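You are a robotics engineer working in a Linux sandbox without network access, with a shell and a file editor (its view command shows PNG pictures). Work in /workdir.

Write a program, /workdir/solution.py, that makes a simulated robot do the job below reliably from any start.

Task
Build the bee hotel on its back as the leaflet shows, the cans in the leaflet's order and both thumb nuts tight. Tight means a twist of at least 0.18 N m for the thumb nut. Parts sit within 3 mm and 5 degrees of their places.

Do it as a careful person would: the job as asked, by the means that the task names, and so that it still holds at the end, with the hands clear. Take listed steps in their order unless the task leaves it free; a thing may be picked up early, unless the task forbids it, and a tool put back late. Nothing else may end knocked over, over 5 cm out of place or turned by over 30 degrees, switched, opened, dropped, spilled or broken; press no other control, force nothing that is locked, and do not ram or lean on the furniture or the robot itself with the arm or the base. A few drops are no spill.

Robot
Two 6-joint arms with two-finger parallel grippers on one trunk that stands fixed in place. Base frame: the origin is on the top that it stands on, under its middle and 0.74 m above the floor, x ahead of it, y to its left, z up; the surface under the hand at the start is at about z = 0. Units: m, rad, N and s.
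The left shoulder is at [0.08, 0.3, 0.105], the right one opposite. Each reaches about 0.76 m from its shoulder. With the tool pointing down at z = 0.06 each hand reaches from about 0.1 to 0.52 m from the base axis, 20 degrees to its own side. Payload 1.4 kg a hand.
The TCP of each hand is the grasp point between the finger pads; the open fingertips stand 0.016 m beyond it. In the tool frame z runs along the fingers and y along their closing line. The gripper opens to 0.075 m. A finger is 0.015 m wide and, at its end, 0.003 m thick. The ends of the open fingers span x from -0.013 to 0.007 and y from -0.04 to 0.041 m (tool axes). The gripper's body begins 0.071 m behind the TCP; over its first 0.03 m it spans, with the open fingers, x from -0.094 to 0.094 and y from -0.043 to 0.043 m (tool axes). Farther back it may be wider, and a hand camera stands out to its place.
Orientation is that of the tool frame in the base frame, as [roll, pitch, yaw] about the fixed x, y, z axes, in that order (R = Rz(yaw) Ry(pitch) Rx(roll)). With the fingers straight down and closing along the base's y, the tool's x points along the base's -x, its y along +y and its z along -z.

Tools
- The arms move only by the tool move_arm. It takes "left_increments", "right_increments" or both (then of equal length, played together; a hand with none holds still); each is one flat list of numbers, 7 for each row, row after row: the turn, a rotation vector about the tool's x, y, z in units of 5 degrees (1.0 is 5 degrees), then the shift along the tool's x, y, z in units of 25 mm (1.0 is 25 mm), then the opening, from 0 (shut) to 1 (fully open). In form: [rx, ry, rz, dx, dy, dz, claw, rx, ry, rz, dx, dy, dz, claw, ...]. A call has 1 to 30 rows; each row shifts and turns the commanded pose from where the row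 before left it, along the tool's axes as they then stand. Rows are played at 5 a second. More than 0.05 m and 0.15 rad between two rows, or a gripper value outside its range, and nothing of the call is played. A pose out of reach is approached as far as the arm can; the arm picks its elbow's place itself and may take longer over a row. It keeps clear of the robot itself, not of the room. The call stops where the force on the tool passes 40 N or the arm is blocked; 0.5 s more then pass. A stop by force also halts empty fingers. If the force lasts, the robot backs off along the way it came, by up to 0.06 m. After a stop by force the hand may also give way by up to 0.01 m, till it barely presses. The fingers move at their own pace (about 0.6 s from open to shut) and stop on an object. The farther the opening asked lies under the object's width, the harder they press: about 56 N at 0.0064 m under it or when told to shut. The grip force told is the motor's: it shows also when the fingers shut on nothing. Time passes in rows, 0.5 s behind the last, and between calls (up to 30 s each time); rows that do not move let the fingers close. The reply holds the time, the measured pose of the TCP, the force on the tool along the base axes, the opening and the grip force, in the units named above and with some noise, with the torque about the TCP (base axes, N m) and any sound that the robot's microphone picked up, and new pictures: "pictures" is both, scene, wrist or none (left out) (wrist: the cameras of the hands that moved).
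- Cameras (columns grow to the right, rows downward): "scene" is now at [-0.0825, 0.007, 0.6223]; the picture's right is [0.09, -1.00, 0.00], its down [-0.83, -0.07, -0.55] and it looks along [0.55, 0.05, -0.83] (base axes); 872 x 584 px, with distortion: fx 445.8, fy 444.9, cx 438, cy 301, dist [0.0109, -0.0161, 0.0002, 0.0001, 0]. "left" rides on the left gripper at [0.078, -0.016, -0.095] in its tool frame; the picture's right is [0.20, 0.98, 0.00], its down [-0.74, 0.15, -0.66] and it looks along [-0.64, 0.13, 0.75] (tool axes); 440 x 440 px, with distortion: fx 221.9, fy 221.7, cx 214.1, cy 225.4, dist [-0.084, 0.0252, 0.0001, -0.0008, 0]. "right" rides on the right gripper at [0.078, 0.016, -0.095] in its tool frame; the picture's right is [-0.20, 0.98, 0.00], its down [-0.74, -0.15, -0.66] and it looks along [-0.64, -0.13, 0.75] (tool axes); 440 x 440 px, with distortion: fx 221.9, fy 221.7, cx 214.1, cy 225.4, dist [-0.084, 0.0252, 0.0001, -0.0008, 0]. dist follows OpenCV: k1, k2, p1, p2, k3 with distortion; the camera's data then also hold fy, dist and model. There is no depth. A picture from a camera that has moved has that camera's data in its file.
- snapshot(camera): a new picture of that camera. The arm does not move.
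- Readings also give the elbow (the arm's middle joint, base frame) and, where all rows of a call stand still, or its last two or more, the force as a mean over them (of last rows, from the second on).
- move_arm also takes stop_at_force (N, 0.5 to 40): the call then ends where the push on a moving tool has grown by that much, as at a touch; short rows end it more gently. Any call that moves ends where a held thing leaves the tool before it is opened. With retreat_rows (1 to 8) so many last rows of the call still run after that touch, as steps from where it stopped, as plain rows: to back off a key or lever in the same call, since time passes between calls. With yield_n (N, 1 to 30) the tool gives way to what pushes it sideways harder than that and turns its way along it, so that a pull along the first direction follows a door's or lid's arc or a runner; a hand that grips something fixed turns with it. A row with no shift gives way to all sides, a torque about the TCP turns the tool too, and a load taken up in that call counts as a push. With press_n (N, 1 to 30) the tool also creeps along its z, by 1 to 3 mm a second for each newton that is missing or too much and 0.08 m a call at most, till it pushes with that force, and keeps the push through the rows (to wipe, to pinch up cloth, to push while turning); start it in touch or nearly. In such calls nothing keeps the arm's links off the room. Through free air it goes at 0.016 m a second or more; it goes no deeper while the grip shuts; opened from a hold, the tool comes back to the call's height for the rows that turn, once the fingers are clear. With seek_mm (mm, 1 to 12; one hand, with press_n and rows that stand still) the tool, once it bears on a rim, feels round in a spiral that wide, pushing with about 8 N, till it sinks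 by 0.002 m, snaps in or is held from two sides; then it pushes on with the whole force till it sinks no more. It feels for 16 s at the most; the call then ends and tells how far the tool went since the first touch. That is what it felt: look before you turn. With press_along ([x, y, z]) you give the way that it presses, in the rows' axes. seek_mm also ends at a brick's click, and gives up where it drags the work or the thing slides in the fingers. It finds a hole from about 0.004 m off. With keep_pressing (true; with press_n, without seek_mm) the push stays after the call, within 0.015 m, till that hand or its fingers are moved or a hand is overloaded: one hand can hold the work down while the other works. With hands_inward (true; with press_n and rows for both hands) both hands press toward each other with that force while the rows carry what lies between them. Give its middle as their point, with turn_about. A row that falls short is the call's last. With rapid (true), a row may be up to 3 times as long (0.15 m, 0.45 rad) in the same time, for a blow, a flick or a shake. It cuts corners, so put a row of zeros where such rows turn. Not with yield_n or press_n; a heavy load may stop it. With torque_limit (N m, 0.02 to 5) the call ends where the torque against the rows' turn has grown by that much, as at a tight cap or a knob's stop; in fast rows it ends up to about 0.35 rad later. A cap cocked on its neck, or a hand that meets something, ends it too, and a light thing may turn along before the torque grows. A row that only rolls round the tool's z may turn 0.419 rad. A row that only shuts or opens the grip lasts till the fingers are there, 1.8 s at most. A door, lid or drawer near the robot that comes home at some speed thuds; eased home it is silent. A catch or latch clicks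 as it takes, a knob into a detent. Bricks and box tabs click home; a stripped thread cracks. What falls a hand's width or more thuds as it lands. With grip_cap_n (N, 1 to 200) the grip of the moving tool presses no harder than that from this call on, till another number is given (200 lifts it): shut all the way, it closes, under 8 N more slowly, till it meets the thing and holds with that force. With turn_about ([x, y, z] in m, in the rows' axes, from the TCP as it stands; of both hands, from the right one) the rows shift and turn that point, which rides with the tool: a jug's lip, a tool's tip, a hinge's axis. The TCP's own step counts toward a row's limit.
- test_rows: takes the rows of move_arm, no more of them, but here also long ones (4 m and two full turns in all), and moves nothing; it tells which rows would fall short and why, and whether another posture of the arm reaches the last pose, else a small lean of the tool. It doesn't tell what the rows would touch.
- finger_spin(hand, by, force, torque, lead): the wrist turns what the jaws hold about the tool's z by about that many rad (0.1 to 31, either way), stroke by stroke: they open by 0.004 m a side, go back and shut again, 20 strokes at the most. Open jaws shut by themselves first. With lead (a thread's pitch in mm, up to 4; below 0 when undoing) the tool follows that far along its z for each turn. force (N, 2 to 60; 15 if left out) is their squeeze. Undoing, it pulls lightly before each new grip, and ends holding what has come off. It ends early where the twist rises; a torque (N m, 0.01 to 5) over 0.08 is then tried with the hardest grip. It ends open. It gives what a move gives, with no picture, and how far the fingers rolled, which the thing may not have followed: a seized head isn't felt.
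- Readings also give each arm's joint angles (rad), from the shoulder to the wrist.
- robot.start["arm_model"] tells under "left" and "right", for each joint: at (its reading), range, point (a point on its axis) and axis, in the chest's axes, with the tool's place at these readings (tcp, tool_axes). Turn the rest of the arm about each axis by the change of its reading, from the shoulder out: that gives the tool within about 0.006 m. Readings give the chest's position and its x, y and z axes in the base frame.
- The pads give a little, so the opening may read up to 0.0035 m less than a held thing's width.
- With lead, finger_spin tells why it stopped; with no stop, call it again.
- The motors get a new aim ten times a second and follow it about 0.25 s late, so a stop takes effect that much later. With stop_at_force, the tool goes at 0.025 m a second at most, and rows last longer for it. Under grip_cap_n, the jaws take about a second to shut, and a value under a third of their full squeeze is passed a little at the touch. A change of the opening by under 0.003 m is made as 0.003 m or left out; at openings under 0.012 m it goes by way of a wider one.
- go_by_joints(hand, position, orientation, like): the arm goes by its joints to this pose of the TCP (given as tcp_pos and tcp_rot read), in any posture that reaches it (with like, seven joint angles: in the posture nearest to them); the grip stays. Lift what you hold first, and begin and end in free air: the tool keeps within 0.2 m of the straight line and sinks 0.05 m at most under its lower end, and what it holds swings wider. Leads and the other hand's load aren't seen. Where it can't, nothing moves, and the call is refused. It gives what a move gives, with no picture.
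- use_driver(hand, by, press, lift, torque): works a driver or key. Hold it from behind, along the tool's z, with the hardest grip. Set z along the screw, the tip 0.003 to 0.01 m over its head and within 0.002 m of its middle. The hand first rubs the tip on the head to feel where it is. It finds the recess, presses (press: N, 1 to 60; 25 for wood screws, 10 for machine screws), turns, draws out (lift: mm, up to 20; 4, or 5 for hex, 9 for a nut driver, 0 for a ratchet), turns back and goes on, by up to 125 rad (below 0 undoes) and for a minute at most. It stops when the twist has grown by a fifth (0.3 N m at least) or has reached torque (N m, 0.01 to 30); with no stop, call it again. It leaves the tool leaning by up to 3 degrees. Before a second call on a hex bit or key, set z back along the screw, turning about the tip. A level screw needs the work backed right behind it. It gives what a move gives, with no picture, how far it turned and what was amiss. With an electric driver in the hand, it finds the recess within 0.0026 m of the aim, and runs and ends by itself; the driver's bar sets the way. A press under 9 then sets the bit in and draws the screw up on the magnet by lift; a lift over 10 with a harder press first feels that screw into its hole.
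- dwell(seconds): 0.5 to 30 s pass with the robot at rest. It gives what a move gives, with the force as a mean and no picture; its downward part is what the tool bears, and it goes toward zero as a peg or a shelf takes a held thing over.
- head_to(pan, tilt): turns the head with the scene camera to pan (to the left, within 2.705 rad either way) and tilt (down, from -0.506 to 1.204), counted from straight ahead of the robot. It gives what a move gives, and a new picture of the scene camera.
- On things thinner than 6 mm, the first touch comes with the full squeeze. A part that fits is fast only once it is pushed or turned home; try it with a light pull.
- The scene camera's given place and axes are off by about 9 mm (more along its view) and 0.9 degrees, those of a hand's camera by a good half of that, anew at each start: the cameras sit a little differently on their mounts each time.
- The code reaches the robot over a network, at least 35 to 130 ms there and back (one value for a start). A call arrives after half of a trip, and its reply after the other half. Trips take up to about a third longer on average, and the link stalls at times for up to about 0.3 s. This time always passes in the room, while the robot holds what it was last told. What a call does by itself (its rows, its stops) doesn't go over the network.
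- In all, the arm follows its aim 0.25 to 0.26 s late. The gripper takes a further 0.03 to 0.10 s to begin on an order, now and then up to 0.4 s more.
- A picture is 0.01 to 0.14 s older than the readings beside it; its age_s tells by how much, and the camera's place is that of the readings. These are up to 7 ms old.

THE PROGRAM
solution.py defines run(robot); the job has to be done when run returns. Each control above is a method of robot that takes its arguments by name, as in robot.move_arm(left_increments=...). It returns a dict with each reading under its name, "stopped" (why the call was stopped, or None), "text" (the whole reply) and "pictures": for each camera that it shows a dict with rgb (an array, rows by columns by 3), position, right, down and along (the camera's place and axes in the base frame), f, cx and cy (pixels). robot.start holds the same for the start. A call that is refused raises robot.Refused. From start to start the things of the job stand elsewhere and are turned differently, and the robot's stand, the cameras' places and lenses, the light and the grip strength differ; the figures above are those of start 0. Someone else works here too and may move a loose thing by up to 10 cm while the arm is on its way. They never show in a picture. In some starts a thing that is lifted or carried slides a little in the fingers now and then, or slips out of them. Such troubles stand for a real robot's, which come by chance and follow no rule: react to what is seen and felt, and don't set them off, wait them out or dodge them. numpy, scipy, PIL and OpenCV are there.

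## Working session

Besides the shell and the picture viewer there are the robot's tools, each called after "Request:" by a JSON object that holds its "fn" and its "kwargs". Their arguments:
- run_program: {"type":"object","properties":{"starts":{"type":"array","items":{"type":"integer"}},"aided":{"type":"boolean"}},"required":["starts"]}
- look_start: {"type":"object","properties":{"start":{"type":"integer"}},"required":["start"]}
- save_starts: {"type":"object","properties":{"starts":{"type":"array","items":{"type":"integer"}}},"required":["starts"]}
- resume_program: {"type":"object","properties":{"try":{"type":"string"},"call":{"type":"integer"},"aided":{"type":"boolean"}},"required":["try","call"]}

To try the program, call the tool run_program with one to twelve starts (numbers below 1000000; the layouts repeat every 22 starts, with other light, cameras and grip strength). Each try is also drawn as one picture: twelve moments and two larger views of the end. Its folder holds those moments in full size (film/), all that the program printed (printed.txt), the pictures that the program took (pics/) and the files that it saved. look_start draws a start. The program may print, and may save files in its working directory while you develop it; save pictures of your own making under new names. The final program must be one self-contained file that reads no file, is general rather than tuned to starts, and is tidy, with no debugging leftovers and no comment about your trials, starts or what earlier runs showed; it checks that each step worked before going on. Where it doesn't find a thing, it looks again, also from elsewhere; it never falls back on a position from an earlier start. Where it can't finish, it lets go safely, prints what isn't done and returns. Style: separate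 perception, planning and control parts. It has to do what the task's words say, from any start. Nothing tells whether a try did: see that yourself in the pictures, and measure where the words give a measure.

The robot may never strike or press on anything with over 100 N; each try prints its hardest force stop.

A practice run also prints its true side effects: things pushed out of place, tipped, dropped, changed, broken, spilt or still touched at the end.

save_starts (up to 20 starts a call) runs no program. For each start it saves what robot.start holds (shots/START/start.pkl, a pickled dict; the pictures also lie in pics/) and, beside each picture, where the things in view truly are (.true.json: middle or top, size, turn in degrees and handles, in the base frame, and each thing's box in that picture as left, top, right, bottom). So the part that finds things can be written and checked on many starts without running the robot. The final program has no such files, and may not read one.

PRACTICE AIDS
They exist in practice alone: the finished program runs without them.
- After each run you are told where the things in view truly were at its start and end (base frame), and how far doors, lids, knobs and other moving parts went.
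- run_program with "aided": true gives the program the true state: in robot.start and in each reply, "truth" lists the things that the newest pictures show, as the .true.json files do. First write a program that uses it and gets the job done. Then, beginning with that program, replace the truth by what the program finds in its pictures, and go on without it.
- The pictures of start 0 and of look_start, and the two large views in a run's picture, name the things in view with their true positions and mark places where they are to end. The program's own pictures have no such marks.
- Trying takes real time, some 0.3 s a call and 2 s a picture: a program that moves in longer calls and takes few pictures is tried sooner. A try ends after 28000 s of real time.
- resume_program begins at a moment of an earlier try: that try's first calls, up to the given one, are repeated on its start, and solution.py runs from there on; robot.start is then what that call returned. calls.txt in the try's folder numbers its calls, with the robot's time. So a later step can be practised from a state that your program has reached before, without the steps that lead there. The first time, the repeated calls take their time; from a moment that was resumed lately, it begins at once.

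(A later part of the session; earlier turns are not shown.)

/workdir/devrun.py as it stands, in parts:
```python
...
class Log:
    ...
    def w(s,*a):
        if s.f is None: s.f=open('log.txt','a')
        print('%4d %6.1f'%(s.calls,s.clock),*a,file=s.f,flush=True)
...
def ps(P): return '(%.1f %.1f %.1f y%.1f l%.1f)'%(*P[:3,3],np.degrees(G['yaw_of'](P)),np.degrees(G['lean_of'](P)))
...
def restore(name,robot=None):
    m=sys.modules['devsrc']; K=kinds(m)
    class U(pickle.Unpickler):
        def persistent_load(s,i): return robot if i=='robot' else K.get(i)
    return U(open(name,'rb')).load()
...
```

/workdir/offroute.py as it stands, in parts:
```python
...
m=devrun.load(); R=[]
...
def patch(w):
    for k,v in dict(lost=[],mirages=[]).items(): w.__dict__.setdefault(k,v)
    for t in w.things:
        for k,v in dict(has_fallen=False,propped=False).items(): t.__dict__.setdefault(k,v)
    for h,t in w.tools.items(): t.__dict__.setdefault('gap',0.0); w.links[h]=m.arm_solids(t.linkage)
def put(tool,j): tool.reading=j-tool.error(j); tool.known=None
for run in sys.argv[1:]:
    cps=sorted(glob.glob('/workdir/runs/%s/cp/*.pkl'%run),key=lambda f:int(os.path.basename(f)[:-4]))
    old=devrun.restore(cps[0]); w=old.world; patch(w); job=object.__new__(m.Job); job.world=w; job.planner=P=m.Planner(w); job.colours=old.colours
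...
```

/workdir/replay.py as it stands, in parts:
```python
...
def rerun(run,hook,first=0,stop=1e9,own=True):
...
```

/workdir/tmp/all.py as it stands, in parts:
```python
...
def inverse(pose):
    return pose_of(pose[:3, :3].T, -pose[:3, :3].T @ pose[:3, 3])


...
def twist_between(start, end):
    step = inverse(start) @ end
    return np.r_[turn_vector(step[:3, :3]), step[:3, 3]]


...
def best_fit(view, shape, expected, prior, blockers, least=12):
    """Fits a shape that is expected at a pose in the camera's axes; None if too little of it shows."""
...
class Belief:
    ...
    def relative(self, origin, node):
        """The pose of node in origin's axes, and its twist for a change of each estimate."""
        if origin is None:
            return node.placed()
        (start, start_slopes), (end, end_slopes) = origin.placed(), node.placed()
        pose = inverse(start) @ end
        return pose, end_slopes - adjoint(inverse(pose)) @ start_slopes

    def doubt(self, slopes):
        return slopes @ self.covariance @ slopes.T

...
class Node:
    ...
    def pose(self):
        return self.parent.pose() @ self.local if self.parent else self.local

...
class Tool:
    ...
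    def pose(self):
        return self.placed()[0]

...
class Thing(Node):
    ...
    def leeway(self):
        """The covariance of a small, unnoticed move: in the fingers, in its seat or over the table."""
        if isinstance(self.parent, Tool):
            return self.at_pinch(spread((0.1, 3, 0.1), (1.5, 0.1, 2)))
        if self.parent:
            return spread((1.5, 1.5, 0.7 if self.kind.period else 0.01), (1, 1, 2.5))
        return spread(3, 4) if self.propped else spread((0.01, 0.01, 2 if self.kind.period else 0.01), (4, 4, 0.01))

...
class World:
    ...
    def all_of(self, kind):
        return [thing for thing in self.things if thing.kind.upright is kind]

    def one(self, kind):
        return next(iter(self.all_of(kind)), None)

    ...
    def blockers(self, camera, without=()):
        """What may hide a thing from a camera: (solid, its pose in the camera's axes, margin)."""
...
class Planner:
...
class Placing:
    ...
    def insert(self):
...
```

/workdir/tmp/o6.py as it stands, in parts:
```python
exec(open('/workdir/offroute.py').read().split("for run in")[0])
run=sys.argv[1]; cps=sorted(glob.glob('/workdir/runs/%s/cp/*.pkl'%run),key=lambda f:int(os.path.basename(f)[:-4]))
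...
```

View /workdir/tmp/a.png

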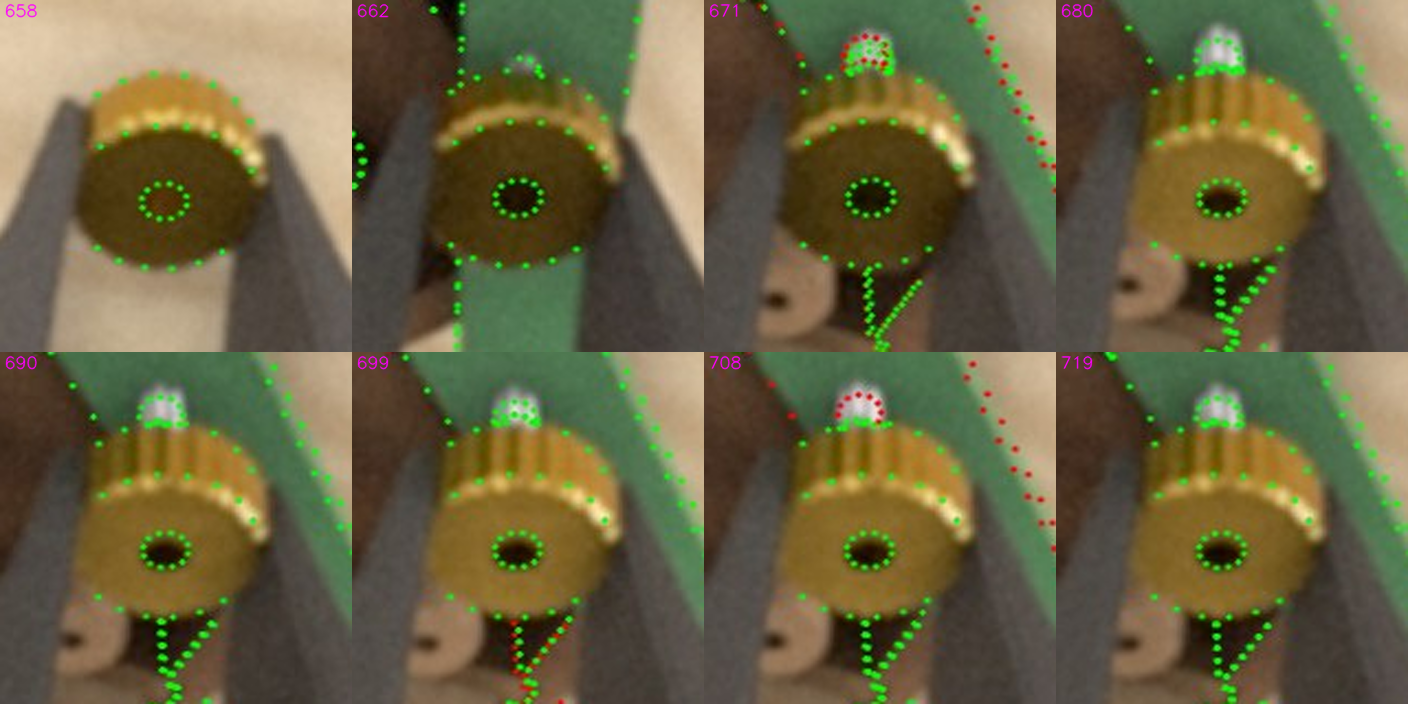

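```bash
cd /workdir && cat replay.py; cat > tmp/o7.py <<'E'
exec(open('/workdir/offroute.py').read().split("for run in")[0])
run=sys.argv[1]; cps=sorted(glob.glob('/workdir/runs/%s/cp/*.pkl'%run),key=lambda f:int(os.path.basename(f)[:-4]))
old=devrun.restore(cps[-1]); w=old.world; patch(w); P=m.Planner(w); part=[p for p in w.all_of(m.NUT) if not p.fitted][0]; k=part.kind
F=w.one(m.FRAME).pose(); print(cps[-1],devrun.ps(F)); print(m.inverse(F)@part.pose()@k.standing); print(m.inverse(F)@part.pose(), k.height,k.depth,k.holds)
E
python3 tmp/o7.py 034_start12; cat src/e_search.py
```

```text
"event-level replay: the perception of a recorded run is redone offline with the present src"
import sys,glob,os,json,pickle; sys.path.insert(0,'/workdir')
import numpy as np, cv2, devrun
def picture(f):
    j=json.load(open(f[:-4]+'.json')); j['rgb']=np.ascontiguousarray(cv2.imread(f)[:,:,::-1]); return j
class End(BaseException): pass
class Fake:
    class Refused(Exception): pass
    def __init__(s,run,call,stop=1e9):
        s.rec=pickle.load(open(f'/workdir/runs/{run}/record.pkl','rb')); s.n=call; s.stop=stop
        fs=[f for f in sorted(glob.glob(f'/workdir/runs/{run}/pics/*.png'),key=lambda f:(int(os.path.basename(f).split('_')[0]),f)) if not os.path.basename(f).startswith('000')]
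        s.pics=dict(zip([i for i,r in enumerate(s.rec) if r[0] in('snapshot','head_to')],fs))
    def reply(s,i):
        name,args,r=s.rec[i]; r=dict(r)
        if i in s.pics: r['pictures']={args.get('camera','scene'):picture(s.pics[i])}
        return r
    def __getattr__(s,name):
        def f(**a):
            if s.n>=min(len(s.rec),s.stop) or s.rec[s.n][0]!=name: raise End((s.n,name))
            s.n+=1; return s.reply(s.n-1)
        return f
def zoom(m,view,items,centre,half=45,s=6):
    x0,y0=(np.array(centre)-half).astype(int); x0=int(np.clip(x0,0,view.size[0]-2*half)); y0=int(np.clip(y0,0,view.size[1]-2*half))
    im=cv2.resize((255*(view.rgb[y0:y0+2*half,x0:x0+2*half,::-1]/255.)**.7).astype(np.uint8),None,fx=s,fy=s,interpolation=cv2.INTER_CUBIC)
    for shape,pose,bl,col in items:
        o=m.Outline(view,shape,pose,bl)
        for p in view.project(m.apply(pose,o.points)): cv2.circle(im,tuple(np.round(((p-(x0,y0)+.5)*s-.5)*16).astype(int).tolist()),22,col,-1,cv2.LINE_AA,4)
    return im
def rerun(run,hook,first=0,stop=1e9,own=True):
    "replays a run from its last checkpoint before first, with its own code; hook(m,job,robot,what,*a) sees every note"
    os.chdir('/workdir/tmp'); open('log.txt','w').close(); m=devrun.load(f'/workdir/runs/{run}/all.py' if own else None)
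    cps=sorted(int(f[:-4]) for f in os.listdir(f'/workdir/runs/{run}/cp')); call=max([cps[0]]+[c for c in cps if c<=first])
    rb=Fake(run,call,stop); job=devrun.resume(rb,run,call); m.note=lambda *a: hook(m,job,rb,*a); m.print=lambda *a:None
    try: job.build()
    except (End,m.Stuck) as e: print(run,'ended',rb.n,e)
    return m,job
/workdir/runs/034_start12/cp/666.pkl (347.1 90.6 -0.8 y0.9 l0.1)
[[   0.12    0.99    0.09   18.27]
 [  -0.51    0.14   -0.85 -101.65]
 [  -0.85    0.06    0.52   11.63]
 [   0.      0.      0.      1.  ]]
[[   0.09    0.99   -0.12   20.5 ]
 [  -0.85    0.14    0.51 -114.19]
 [   0.52    0.06    0.85    4.25]
 [   0.      0.      0.      1.  ]] 25.9 23.95 ((np.float64(2.8), 0, 0), (np.float64(2.8), 0, 3.141592653589793), (0, 0, 0), (0, 0, 3.141592653589793), (np.float64(-2.8), 0, 0), (np.float64(-2.8), 0, 3.141592653589793))


# ======================================================================================
# Perception: searching a picture for a thing by its colours
# ======================================================================================

class Search:
    """Looks for things in one view from a known pose. They count where they stand so far ahead of the blockers."""

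    UNSEEN = 0.3    # what a hidden spot counts

    def __init__(self, view, camera, blockers, ahead=12):
        self.view, self.eye, self.to_camera, self.blockers = view, camera[:3, 3], inverse(camera), blockers
        self.depths = np.full(view.coarse_rays.shape[:2], 1e5, np.float32)
        for solid, pose, margin in blockers:
            self.draw(solid, pose, margin)
        self.depths -= ahead

    def draw(self, solid, pose, margin):
        """Enters the depth of a solid's front for each pixel that it covers."""
        corners = apply(pose, solid.corners + unit(solid.corners - solid.centre) * margin)
        if (corners[:, 2] > 5).all():
            mask, planes = np.zeros(self.depths.shape, np.uint8), solid.planes @ inverse(pose)
            cv2.fillConvexPoly(mask, cv2.convexHull((self.view.project(corners) / 2).round().astype(np.int32)), 1)
            fronts, covered = planes[planes[:, 3] > 0], mask > 0
            depths = fronts[:, 3] / np.maximum(-self.view.coarse_rays[covered] @ fronts[:, :3].T, 1e-6)
            self.depths[covered] = np.minimum(self.depths[covered], np.minimum(depths.max(1, initial=0), corners[:, 2].max()))

    def visible(self, points):
        """Pixels of points in the base frame, and whether each is in plain sight."""
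        seen = apply(self.to_camera, points).astype(np.float32)
        pixels = self.view.project(seen)
        columns, rows = np.moveaxis(np.clip(pixels + 1, 0, self.view.size - 1).astype(int) // 2, -1, 0)
        return pixels, self.view.shows(seen, pixels) & (self.depths[rows, columns] > seen[..., 2])

    def table_tint(self):
        """The table's colour in this picture, if enough of it shows."""
        pixels, visible = self.visible(at_height(grid(100, 480, -400, 400, 10), 0))
        pixels = pixels[visible]
        tints = sample(self.view.tints, pixels[sample(self.view.image, pixels).max(-1) < 245])
        return np.median(tints, 0) if len(tints) > 60 else None

    def colour_scores(self, shape, poses, limit=150):
        """For each pose in the base frame: how well the spots have their paints, and the surroundings not."""
        step = max(1, len(shape.spots) // limit)
        spots, normals, paints = shape.spots[::step], shape.normals[::step], shape.paints[::step]
        rotations = poses[:, :3, :3].transpose(0, 2, 1)
        points = spots @ rotations + poses[:, None, :3, 3]
        weights = np.clip(((normals @ rotations) * unit(self.eye - points)).sum(-1) - 0.15, 0, 0.5)
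        pixels, visible = self.visible(points)
        logs, shares = 0, 1e-6
        for paint in set(paints):
            own = paints == paint
            values = np.where(visible[:, own], sample(self.view.likeness(paint), pixels[:, own]), self.UNSEEN)
            weight = weights[:, own].sum(1) + 1e-6
            logs += np.sqrt(weight) * np.log((values * weights[:, own]).sum(1) / weight + 0.03)
            shares += np.sqrt(weight)
        middle, bearings = pixels.mean(1, keepdims=True), circle(1, 8)
        halo = middle + (1.3 * ((pixels - middle) @ bearings.T).max(1) + 3)[..., None] * bearings
        return np.exp(logs / shares) * (1 - 0.6 * sample(self.view.likeness(shape.main_paint()), halo).mean(1))

    def candidates(self, shape, rest, yaws, area, count):
        """The likeliest poses of a shape that lies as rest does, within an area and a range of yaws."""
        corners = apply(rest, shape.corners())
        radius, height = np.linalg.norm(corners[:, :2], axis=1).max(), corners[:, 2].mean()
        pitch = float(np.clip(radius / 7, 3.5, 14))
        yaw_pitch = 1.8 * pitch / radius if yaws[1] > yaws[0] else 0
        places = grid(*area, pitch)
        pixels, visible = self.visible(places @ np.eye(2, 3) + (*corners[:, :2].mean(0), height))
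        density = sample(self.view.likeness(shape.main_paint()), pixels) * visible
        near, wide = (ndimage.uniform_filter(density, max(1, round(size * radius / pitch))) for size in (1, 3.5))
        order = np.argsort((0.7 * wide - near).ravel())[:600 if yaw_pitch else 3000]
        places = places.reshape(-1, 2)[order[near.ravel()[order] > 0.04]]
        trials = np.array([(*place, yaw) for place in places for yaw in np.arange(yaws[0], yaws[1] + 1e-6, yaw_pitch or 1)])
        nudges = np.array(list(itertools.product((-1, 0, 1), (-1, 0, 1), (-1, 0, 1) if yaw_pitch else (0,))))
        best = []
        for level in range(4 if len(trials) else 0):
            scores = np.concatenate([self.colour_scores(shape, level_poses(part) @ rest, 200 if level else 50)
                                     for part in np.array_split(trials, 1 + len(trials) // 2000)])
            best = []
            for index in np.argsort(-scores)[:400]:
                if len(best) < 2 * count and all(
                        np.linalg.norm(trials[index, :2] - other[:2]) > min(0.8 * radius, 30) or
                        abs(wrap(trials[index, 2] - other[2], max(yaws[1] - yaws[0], 3))) > 0.5 for _, other in best):
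                    best.append((scores[index], trials[index]))
            trials = np.vstack([trial + nudges * (pitch, pitch, yaw_pitch) * 0.7 / 1.8 ** level for _, trial in best])
        return [(score, level_poses(trial) @ rest) for score, trial in best[:count]]


def propped_poses(searches, shape, relief, tilts, area, count):
    """By the colours in several views: the likeliest poses of a shape that rests on other things, tilted about y and x."""
    dice, corners = np.random.default_rng(0), shape.corners()
    size, ends = np.ptp(corners, axis=0).max(), shape.rods[0][0] if shape.rods else corners
    points, seeds = skin(shape.solids, max(5.0, size / 12)), dice.uniform((*area[::2], 0), (*area[1::2], 130), (200000, 3))
    density = dice.random(len(seeds))
    for search in searches:
        pixels, visible = search.visible(seeds)
        density *= np.where(visible, sample(search.view.likeness(shape.main_paint()), pixels), search.UNSEEN) + 0.05

    def judge(trials):
        poses = level_poses(trials[:, :3])
        poses[:, :3, :3] = Rotation.from_euler("ZYX", trials[:, 2:]).as_matrix()
        poses, hangs = relief.rested(poses @ pose_of(None, -corners.mean(0)), points)
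        colours = np.mean([search.colour_scores(shape, poses, 70) for search in searches], 0)
        return poses, colours * (0.55 + 0.45 * np.exp(-(hangs / 12) ** 2))

    places = np.tile(seeds[np.argsort(-density)[:1500], :2], (8, 1)) + dice.normal(size=(12000, 2)) * size / 10
    trials = np.c_[places, dice.uniform(-math.pi, math.pi, len(places)), dice.uniform(-1, 1, (len(places), 2)) ** 3 * tilts]
    for level in range(9):
        poses, scores = map(np.concatenate, zip(*map(judge, np.array_split(trials, 1 + len(trials) // 1500))))
        marks, best = np.sort(apply_each(poses, ends), 1), []
        for index in np.argsort(-scores)[:1000]:
            if len(best) < 48 - 5 * level and (np.abs(marks[best] - marks[index]).max((1, 2)) > size / 6).all():
                best.append(index)
        jitter = dice.normal(size=(60, 1, 5)) * np.r_[size / 10, size / 10, 0.25, 0.25 * np.array(tilts)] * 0.72 ** level
        trials = np.vstack([trials[best], (trials[best] + jitter).reshape(-1, 5)])
        trials[:, 3:] = np.clip(trials[:, 3:], np.negative(tilts), tilts)
    return poses[best[:count]]


def joint_fit(searches, shape, pose):
    """Fits a shape to the edges in several views; gives a fit with their mean score, and the pose in the base frame."""
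    for _ in range(2):
        doubt, fits = spread(4, 4), []
        for search in searches:
            fit = best_fit(search.view, shape, search.to_camera @ pose, doubt + spread(0.4, 1.2), search.blockers, 16)
            if fit:
                fits.append(fit)
                pose, doubt = inverse(search.to_camera) @ fit.pose, np.linalg.inv(np.linalg.inv(doubt) + 0.2 * fit.information)
    return fits and replace(fits[0], score=np.average([fit.score for fit in fits], weights=[fit.count for fit in fits])), pose
```

```bash
cd /workdir && grep -n "sightings.*thumb nut" runs/034_start21/log.txt | grep -E "@1[01][0-9],-3[56]" | cut -c1-140; grep -n "survey\|adopt thumb" runs/034_start21/log.txt; cat tmp/o5.py; cat src/f_world.py | sed -n 1,179p
```

```text
367:  63  124.3    sightings right thumb nut 0.48/0.56@113,-360
483:  85  168.8    sightings right thumb nut 0.55/0.42@112,-360
504:  88  174.2    sightings right thumb nut 0.85/0.53@112,-359 0.57/0.53@112,-359 0.54/0.53@112,-359
2219: 650  812.0    sightings right thumb nut 0.44/0.59@113,-359
2291: 672  856.0    sightings right thumb nut 0.55/0.35@117,-357
2305: 675  861.5    sightings right thumb nut 0.88/0.52@112,-358 0.55/0.50@112,-358 0.53/0.50@112,-358
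2719: 829 1059.5    sightings right thumb nut 0.46/0.55@113,-359
2775: 851 1103.5    sightings right thumb nut 0.55/0.37@112,-360 0.42/0.30@116,-363
2784: 854 1108.9    sightings right thumb nut 0.86/0.57@112,-358 0.56/0.57@112,-358 0.53/0.57@112,-358
2942: 904 1183.6    sightings right thumb nut 0.43/0.56@113,-359
2997: 926 1227.6    sightings right thumb nut 0.55/0.30@116,-358
3008: 929 1233.1    sightings right thumb nut 0.90/0.59@112,-359 0.58/0.59@112,-359 0.55/0.59@112,-359
41:   4   16.1   adopt thumb nut (584.5 -397.7 0.0 y0.0 l0.0) merit 0.54
520:  89  174.2 survey ['blue', 'yellow', 'red'] ['thumb nut']
3009: 929 1233.1   adopt thumb nut (112.4 -359.2 0.0 y-0.0 l0.0) merit 0.08
"measure cans in every later picture of a run, relative to the frame"
import sys; sys.path.insert(0,'/workdir')
from replay import *
def hook(m,job,rb,what,*a):
    if isinstance(what,m.Thing) and what.kind is m.FRAME and len(a)==3 and a[1].score>.55:
        view,fit=a[:2]; w=job.world; out=[]
        for k,seats in job.steps:
            if k.roomy and seats[0].part:
                s=seats[0]; bl=w.blockers(view.camera,[s.part]); f=m.best_fit(view,k.shape,fit.pose@s.local,m.spread(.05,(2.5,2.5,.1)),bl,25)
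                if f:
                    sd=np.sqrt(np.diag(np.linalg.inv(f.information[3:5,3:5]+1e-3*np.eye(2))))
                    out.append('%s %s sd%s %.2f'%(k.name[0],((m.inverse(fit.pose)@f.pose)[:2,3]-s.local[:2,3]).round(1),sd.round(1),f.score))
        if out: print(rb.n,view.camera,' | '.join(out))
rerun(sys.argv[1],hook,int(sys.argv[2]),int(sys.argv[3]))


# ======================================================================================
# Perception: one Kalman filter holds where every thing, camera and hand truly is
# ======================================================================================

def spread(turns, shifts):
    """The covariance of a twist from its deviations, in degrees and mm."""
    return np.diag(np.r_[np.broadcast_to(turns, 3) * DEG, np.broadcast_to(shifts, 3)] ** 2)


class Belief:
    """The joint covariance of all estimates, each of which owns a slice of it."""

    def __init__(self):
        self.covariance = np.zeros((0, 0))
        self.owners = []

    def enrol(self, owner, covariance):
        span = slice(len(self.covariance), len(self.covariance) + len(covariance))
        self.covariance = np.pad(self.covariance, (0, len(covariance)))
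        self.covariance[span, span] = covariance
        self.owners.append(owner)
        return span

    def reset(self, span, covariance):
        self.covariance[span], self.covariance[:, span] = 0, 0
        self.covariance[span, span] = covariance

    def loosen(self, span, covariance):
        self.covariance[span, span] += covariance

    def fade(self, span, kept, deviations):
        """Keeps only a share of what is known about some estimates."""
        self.covariance[span] *= kept[:, None]
        self.covariance[:, span] *= kept
        self.loosen(span, np.diag((1 - kept ** 2) * deviations ** 2))

    def relative(self, origin, node):
        """The pose of node in origin's axes, and its twist for a change of each estimate."""
        if origin is None:
            return node.placed()
        (start, start_slopes), (end, end_slopes) = origin.placed(), node.placed()
        pose = inverse(start) @ end
        return pose, end_slopes - adjoint(inverse(pose)) @ start_slopes

    def doubt(self, slopes):
        return slopes @ self.covariance @ slopes.T

    def fuse(self, slopes, floor, information, pull):
        """Takes in a measurement of a twist, in information form; floor is its own further scatter."""
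        link = self.covariance @ slopes.T
        gain = link @ np.linalg.inv(np.eye(len(floor)) + information @ (slopes @ link + floor))
        change = gain @ pull
        self.covariance -= gain @ information @ link.T
        self.covariance = (self.covariance + self.covariance.T) / 2
        for owner in self.owners:
            owner.correct(change[owner.span])


class Node:
    """Something with an estimated pose in its parent's axes; no parent means the base frame."""

    def __init__(self, belief, parent, local, covariance):
        self.belief, self.parent, self.local = belief, parent, local
        self.span = belief.enrol(self, covariance)

    def correct(self, twist):
        self.local = twisted(self.local, twist)

    def pose(self):
        return self.parent.pose() @ self.local if self.parent else self.local

    def placed(self):
        """The pose in the base frame, and its twist for a change of each estimate."""
        pose, slopes = self.local, np.zeros((6, len(self.belief.covariance)))
        if self.parent:
            above, slopes = self.parent.placed()
            pose, slopes = above @ pose, adjoint(inverse(pose)) @ slopes
        slopes[:, self.span] += np.eye(6)
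        return pose, slopes

    def put(self, parent, local, covariance):
        """Starts the estimate afresh."""
        self.parent, self.local = parent, local
        self.belief.reset(self.span, covariance)

    def reframe(self, axes):
        """Keeps the estimate, but gives it for other axes, which ride with the old ones."""
        self.local, slopes, covariance = self.local @ axes, adjoint(inverse(axes)), self.belief.covariance
        covariance[self.span] = slopes @ covariance[self.span]
        covariance[:, self.span] = covariance[:, self.span] @ slopes.T

    def attach(self, parent):
        """Keeps the estimate, but lets it ride with another parent."""
        self.local, slopes = self.belief.relative(parent, self)
        self.parent, covariance = parent, self.belief.covariance
        covariance[self.span] = slopes @ covariance
        covariance[:, self.span] = covariance @ slopes.T


class Tool:
    """Where a hand truly is: its reading, plus the joints' offsets, sag and backlash."""

    MASSES = np.array([1.3, 1.0, 0.45, 0.4, 0.7])                       # kg, from the upper arm to the gripper
    SAG = np.array([0, 0.055, 0.03, 0.26, 0.45, 0]) * DEG               # per N m
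    PLAY = np.array([0, 0, 0, 0.16, 0.05, 0]) * DEG                     # towards the load
    BACKLASH = np.array([0.15, 0.055, 0.03, 0.05, 0.12, 0.04]) * DEG    # against the last motion
    DRIFT = np.array([0.06, 0.08, 0.08, 0.12, 0.1, 0.1]) * DEG          # changes slowly with the posture
    SLACK = np.array([0.04, 0.03, 0.03, 0.045, 0.045, 0.04]) * DEG      # new with each move
    JOLT = np.diag(np.r_[np.zeros(18), 0.1, 0.15, 0.15, 0.5, 0.3, 0.1, np.zeros(6)] * DEG) ** 2    # a rare jump in the drift

    def __init__(self, belief, linkage, root):
        self.belief, self.linkage, self.root = belief, linkage, root
        self.values = np.r_[np.zeros(6), self.SAG, self.PLAY, np.zeros(12)]
        offsets = np.array([0.8, 0.8, 0.8, 1.7, 1.5, 2.5]) * DEG
        self.span = belief.enrol(self, np.diag(np.r_[offsets, self.SAG * 0.4, self.PLAY * 0.6, self.DRIFT, self.SLACK] ** 2))
        self.reading, self.lag, self.opening = linkage.home, np.zeros(6), FULL_OPENING
        self.held, self.gap, self.known = None, 0.0, None

    def correct(self, change):
        self.values, self.known = self.values + change, None

    def follow(self, read_pose, opening):
        """Takes in a new reading."""
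        reading = self.linkage.solve(read_pose)[0]
        step = reading - self.reading
        kept = np.repeat(np.exp(-np.abs(step).max() / np.array([0.6, 0.004])), 6)
        self.values[-12:] *= kept
        self.belief.fade(slice(self.span.stop - 12, self.span.stop), kept, np.r_[self.DRIFT, self.SLACK])
        self.lag = np.clip(self.lag - step, -self.BACKLASH, self.BACKLASH)
        self.reading, self.opening, self.known = reading, opening, None

    def torques(self, joints, links=1.0):
        """What the weights of the links and of the load do to each joint, in N m."""
        tool, (pivots, axes) = self.linkage.forward(joints), self.linkage.hinges(joints)
        on_tool = np.array([(-30, 0, -90, 1), (0, 0, 25, 1)]) @ np.swapaxes(tool[..., :3, :], -1, -2)
        centres = np.concatenate([(pivots[..., 1:3, :] + pivots[..., 2:4, :]) / 2, pivots[..., 4:, :], on_tool], -2)
        masses = np.r_[links * self.MASSES, self.load()] * np.triu(np.ones((6, 6)), -1)
        arms = masses @ centres - masses.sum(1)[:, None] * pivots
        return (np.cross(arms, -0.00981 * UP) * axes).sum(-1)

    def load(self):
        return self.held.kind.mass if self.held else 0.0

    def features(self, joints):
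        torques = self.torques(joints)
        ones = np.ones_like(torques)
        return np.stack([ones, torques, np.tanh(torques / 0.05), ones, ones], -2)

    def error(self, joints):
        """What the joints truly stand beyond their readings."""
        return (self.features(joints) * self.values.reshape(5, 6)).sum(-2) + self.lag

    def joints(self):
        return self.reading + self.error(self.reading)

    def joints_for(self, poses):
        """The true joints for each true pose of the tool, and how far their readings stay within range."""
        joints, margin = self.linkage.solve(inverse(self.root.pose()) @ poses)
        readings = joints - self.error(joints)
        spare = np.minimum(readings - self.linkage.low, self.linkage.high - readings).min(-1)
        return joints, np.where(margin > -1, spare, -1)

    def pose_at(self, joints):
        return self.root.pose() @ self.linkage.forward(joints)

    def pose(self):
        return self.placed()[0]

    def placed(self):
        if self.known is None:
            joints = self.joints()
            own = self.linkage.jacobian(joints) @ np.hstack([np.diag(row) for row in self.features(self.reading)])
            self.known = self.linkage.forward(joints), own
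        (local, own), (above, slopes) = self.known, self.root.placed()
        slopes = adjoint(inverse(local)) @ slopes
        slopes[:, self.span] += own
        return above @ local, slopes
```

```bash
cd /workdir && cp -r src bak/src_ctx11a && sed -n 20,151p src/a_geometry.py | grep -v '^$' | head -130; grep -n "class Relief" -A45 src/b_shape.py; cat ed.py
```

```text
UP = np.array([0.0, 0.0, 1.0])
def turn(vector):
    return cv2.Rodrigues(np.asarray(vector, float))[0]
def turn_vector(matrix):
    return Rotation.from_matrix(matrix).as_rotvec()
def pose_of(rotation=None, place=(0, 0, 0)):
    pose = np.eye(4)
    if rotation is not None:
        pose[:3, :3] = rotation
    pose[:3, 3] = place
    return pose
def level_pose(x, y, z=0.0, yaw=0.0):
    return pose_of(turn([0, 0, yaw]), (x, y, z))
def level_poses(places):
    """Upright poses on the table for any stack of (x, y, yaw)."""
    x, y, yaw = np.moveaxis(np.asarray(places, float), -1, 0)
    poses = np.tile(np.eye(4), x.shape + (1, 1))
    poses[..., 0, 0], poses[..., 0, 1], poses[..., 0, 3] = np.cos(yaw), -np.sin(yaw), x
    poses[..., 1, 0], poses[..., 1, 1], poses[..., 1, 3] = np.sin(yaw), np.cos(yaw), y
    return poses
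def inverse(pose):
    return pose_of(pose[:3, :3].T, -pose[:3, :3].T @ pose[:3, 3])
def apply(pose, points):
    return np.asarray(points, float) @ pose[:3, :3].T + pose[:3, 3]
def apply_each(poses, points):
    return points @ np.swapaxes(poses[..., :3, :3], -1, -2) + poses[..., None, :3, 3]
def shifted(pose, shift):
    return pose_of(pose[:3, :3], pose[:3, 3] + shift)
def twisted(pose, twist):
    return pose @ pose_of(turn(twist[:3]), twist[3:])
def twist_between(start, end):
    step = inverse(start) @ end
    return np.r_[turn_vector(step[:3, :3]), step[:3, 3]]
def skew(v):
    return np.array([[0, -v[2], v[1]], [v[2], 0, -v[0]], [-v[1], v[0], 0]])
def adjoint(pose):
    """Carries a twist from a child's axes to its parent's; pose is the child in the parent."""
    rotation = pose[:3, :3]
    return np.block([[rotation, np.zeros((3, 3))], [skew(pose[:3, 3]) @ rotation, rotation]])
def unit(vectors):
    return vectors / np.maximum(np.linalg.norm(vectors, axis=-1, keepdims=True), 1e-12)
def distance_to_segment(points, start, end):
    span, offsets = np.subtract(end, start), points - start
    shares = np.clip((offsets * span).sum(-1) / (span * span).sum(-1), 0, 1)
    return np.linalg.norm(offsets - shares[..., None] * span, axis=-1)
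def wrap(angle, period=2 * math.pi):
    return (angle + period / 2) % period - period / 2
def yaw_of(pose):
    return math.atan2(pose[1, 0], pose[0, 0])
def lean_of(pose):
    return math.acos(min(1.0, max(-1.0, pose[2, 2])))
def circle(radius, count, centre=(0, 0)):
    angles = np.arange(count) * 2 * math.pi / count
    return np.c_[np.cos(angles), np.sin(angles)] * radius + centre
def rectangle(x0, x1, y0, y1):
    return np.array([(x0, y0), (x1, y0), (x1, y1), (x0, y1)], float)
def grid(x0, x1, y0, y1, pitch):
    return np.stack(np.meshgrid(np.arange(x0, x1 + 1e-6, pitch), np.arange(y0, y1 + 1e-6, pitch)), -1)
def at_height(outline, z):
    outline = np.asarray(outline, float).reshape(-1, 2)
    return np.c_[outline, np.full(len(outline), float(z))]
class Solid:
    """A convex body, given by its corners."""
    def __init__(self, corners):
        self.corners = np.asarray(corners, float)
        self.planes = np.unique(ConvexHull(self.corners).equations.round(5), axis=0)
        self.centre = (self.corners.min(0) + self.corners.max(0)) / 2
        self.radius = np.linalg.norm(self.corners - self.centre, axis=1).max()
    @classmethod
    def prism(cls, outline, bottom, top):
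        return cls(np.vstack([at_height(outline, bottom), at_height(outline, top)]))
    def distance(self, points):
        """A lower bound of the distance to each point; below zero inside."""
        return (points @ self.planes[:, :3].T + self.planes[:, 3]).max(-1)
    def hides(self, eye, points, margin):
        """Whether the body, grown by margin, lies between the eye and each point."""
        gap = self.planes[:, :3] @ eye + self.planes[:, 3] - margin
        rate = (points - eye) @ self.planes[:, :3].T
        reach = -gap / np.where(np.abs(rate) < 1e-9, 1e-9, rate)
        enter = np.where(rate < 0, reach, 0).max(1)
        leave = np.where(rate >= 0, reach, 1).min(1)
        return np.maximum(enter, 0) < np.minimum(leave, 1)
16:class Relief:
17-    """The height of the highest of some solids over each square mm of the table."""
18-
19-    CORNER, SIZE = np.array([-150, -800]), np.array([900, 1600])
20-
21-    def __init__(self, placed):
22-        self.heights = np.zeros(self.SIZE, np.uint8)
23-        for solid, pose in placed:
24-            self.raise_to(solid, pose)
25-
26-    def cells(self, points):
27-        return np.clip(points[..., :2] - (self.CORNER - 0.5), 0, self.SIZE - 1).astype(np.int32)
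28-
29-    def raise_to(self, solid, pose):
30-        corners = apply(pose, solid.corners)
31-        cells = self.cells(corners)
32-        low, high = cells.min(0), cells.max(0) + 1
33-        mask = np.zeros(high - low, np.uint8)
34-        cv2.fillConvexPoly(mask, cv2.convexHull(np.ascontiguousarray((cells - low)[:, ::-1])), 1)
35-        x, y = np.ogrid[low[0]:high[0], low[1]:high[1]]
36-        top = np.full(mask.shape, min(corners[:, 2].max(), 255))
37-        for a, b, c, d in solid.planes @ inverse(pose):
38-            if c > 0.3:
39-                top = np.minimum(top, -(a * (x + self.CORNER[0]) + b * (y + self.CORNER[1]) + d) / c)
40-        window = self.heights[low[0]:high[0], low[1]:high[1]]
41-        np.maximum(window, (np.maximum(top, 0) + 0.5).astype(np.uint8) * mask, out=window)
42-
43-    def rested(self, poses, points):
44-        """The poses, each lowered till one of some points rests; and by how much its least supported side hangs free."""
45-        points, poses, near = apply_each(poses, points).astype(np.float32), poses.copy(), np.ones((5, 5), np.uint8)
46-        cells = tuple(np.moveaxis(self.cells(points), -1, 0))
47-        rises = (cv2.erode(self.heights, near)[cells] - points[..., 2]).max(1)
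48-        gaps = points[..., 2] + rises[:, None] - cv2.dilate(self.heights, near, iterations=2)[cells]
49-        offsets = points[..., :2] - points[..., :2].mean(1, keepdims=True)
50-        hangs = [np.where(offsets @ side > -1, gaps, np.inf).min(1) for side in np.float32(circle(1, 6))]
51-        poses[:, 2, 3] += rises
52-        return poses, np.max(hangs, 0).clip(0)
53-
54-
55-class Shape:
56-    """The model of a thing: convex solids, and the edges and coloured spots that a camera sees on it."""
57-
58-    def __init__(self):
59-        self.solids, self.rods, self.strokes = [], [], []
60-        self.spots, self.normals, self.paints = np.zeros((0, 3)), np.zeros((0, 3)), np.zeros(0, str)
61-
def sub(f,a,b,n=1):
    f='/workdir/src/'+f if '/' not in f else f
    s=open(f).read(); assert s.count(a)==n,(f,a[:60],s.count(a)); open(f,'w').write(s.replace(a,b))
def between(f,a,b,new):
    "replace from the start of a up to the start of b (None: the end)"
    f='/workdir/src/'+f if '/' not in f else f
    s=open(f).read(); assert s.count(a)==1,(f,a,s.count(a)); i=s.index(a); j=len(s) if b is None else s.index(b,i+1); open(f,'w').write(s[:i]+new+s[j:])
```

```bash
cd /workdir && cat > tmp/o8.py <<'E'
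import sys; sys.path.insert(0,'/workdir')
from replay import *
def hook(m,job,rb,what,*a):
    if isinstance(what,m.Thing) and isinstance(what.parent,m.Tool) and len(a)==3 and a[0].camera!='scene':
        view,fit,exp=a; w=job.world; bl=w.blockers(view.camera,[what]); out=[]
        e,sl=w.belief.relative(w.cameras[view.camera],what); prior=w.belief.doubt(sl)+m.PICTURE_FLOOR
        for l in (1,3):
            f=m.best_fit(view,what.kind.shape,exp,prior+l*l*what.leeway(),bl,30)
            out.append('%.2f s%.0f %s'%(f.score,f.surprise,devrun.tw(m.twist_between(exp,f.pose))) if f else '-')
        print(rb.n,what.kind.name,'%.2f n%d'%(fit.score,fit.count),*out)
rerun(sys.argv[1],hook,int(sys.argv[2]),int(sys.argv[3]))
E
python3 tmp/o8.py 034_start8 612 722
```

```text
622 thumb nut 0.67 n32 0.78 s1 [1.00 -1.70 -0.01 | -0.6 -0.3 -1.6] 0.79 s0 [0.90 -1.60 -0.00 | -0.8 -0.6 -2.0]
625 thumb nut 0.70 n32 0.82 s1 [1.77 -3.00 0.00 | 0.7 0.3 -0.2] 0.82 s0 [2.15 -3.67 0.00 | 0.8 0.3 -0.4]
627 thumb nut 0.74 n32 0.85 s1 [1.34 -2.25 0.00 | 0.4 0.1 -0.0] 0.84 s0 [1.49 -2.52 0.00 | 0.5 0.1 -0.1]
633 thumb nut 0.80 n32 0.81 s1 [1.17 -2.04 0.01 | 0.3 0.1 1.1] 0.81 s0 [1.33 -2.31 0.01 | 0.5 0.3 1.4]
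637 thumb nut 0.81 n32 0.81 s0 [0.45 -0.79 0.00 | 0.6 0.3 0.5] 0.81 s0 [0.56 -0.96 0.00 | 0.7 0.4 0.6]
658 thumb nut 0.75 n32 0.80 s1 [-0.01 2.45 0.01 | 0.5 0.1 0.2] 0.80 s0 [-0.00 2.52 0.00 | 0.5 0.1 0.2]
660 thumb nut 0.89 n32 0.91 s1 [-0.01 -0.73 0.00 | -0.6 0.2 0.2] 0.91 s0 [-0.03 -0.82 0.00 | -0.5 0.2 0.1]
662 thumb nut 0.85 n32 0.86 s0 [0.03 -0.59 -0.00 | -0.3 0.0 0.2] 0.86 s0 [0.04 -0.53 0.00 | -0.4 0.0 0.3]
671 thumb nut 0.79 n32 0.79 s0 [-0.01 0.26 -0.00 | -0.6 0.0 0.5] 0.79 s0 [-0.02 0.65 -0.00 | -1.0 -0.0 0.9]
680 thumb nut 0.59 n32 0.64 s6 [-0.01 7.40 0.00 | -0.1 0.0 -0.5] 0.69 s2 [0.04 11.04 0.00 | -3.1 -0.1 1.9]
690 thumb nut 0.56 n32 0.61 s5 [-0.01 6.68 0.00 | -0.2 0.0 -0.1] 0.71 s2 [0.04 10.38 0.00 | -3.1 -0.1 2.1]
699 thumb nut 0.56 n32 0.60 s4 [-0.00 6.09 0.00 | -0.1 0.0 -0.1] 0.71 s2 [0.01 10.31 0.00 | -3.2 -0.0 2.0]
708 thumb nut 0.57 n32 0.60 s4 [-0.01 6.49 0.00 | -0.3 0.0 0.0] 0.71 s2 [-0.01 10.36 0.00 | -3.1 -0.0 1.9]
719 thumb nut 0.55 n32 0.61 s4 [-0.02 6.29 0.00 | -0.3 0.0 0.1] 0.69 s1 [0.03 9.96 0.01 | -3.3 0.0 2.3]
034_start8 ended 722 (722, 'move_arm')
```

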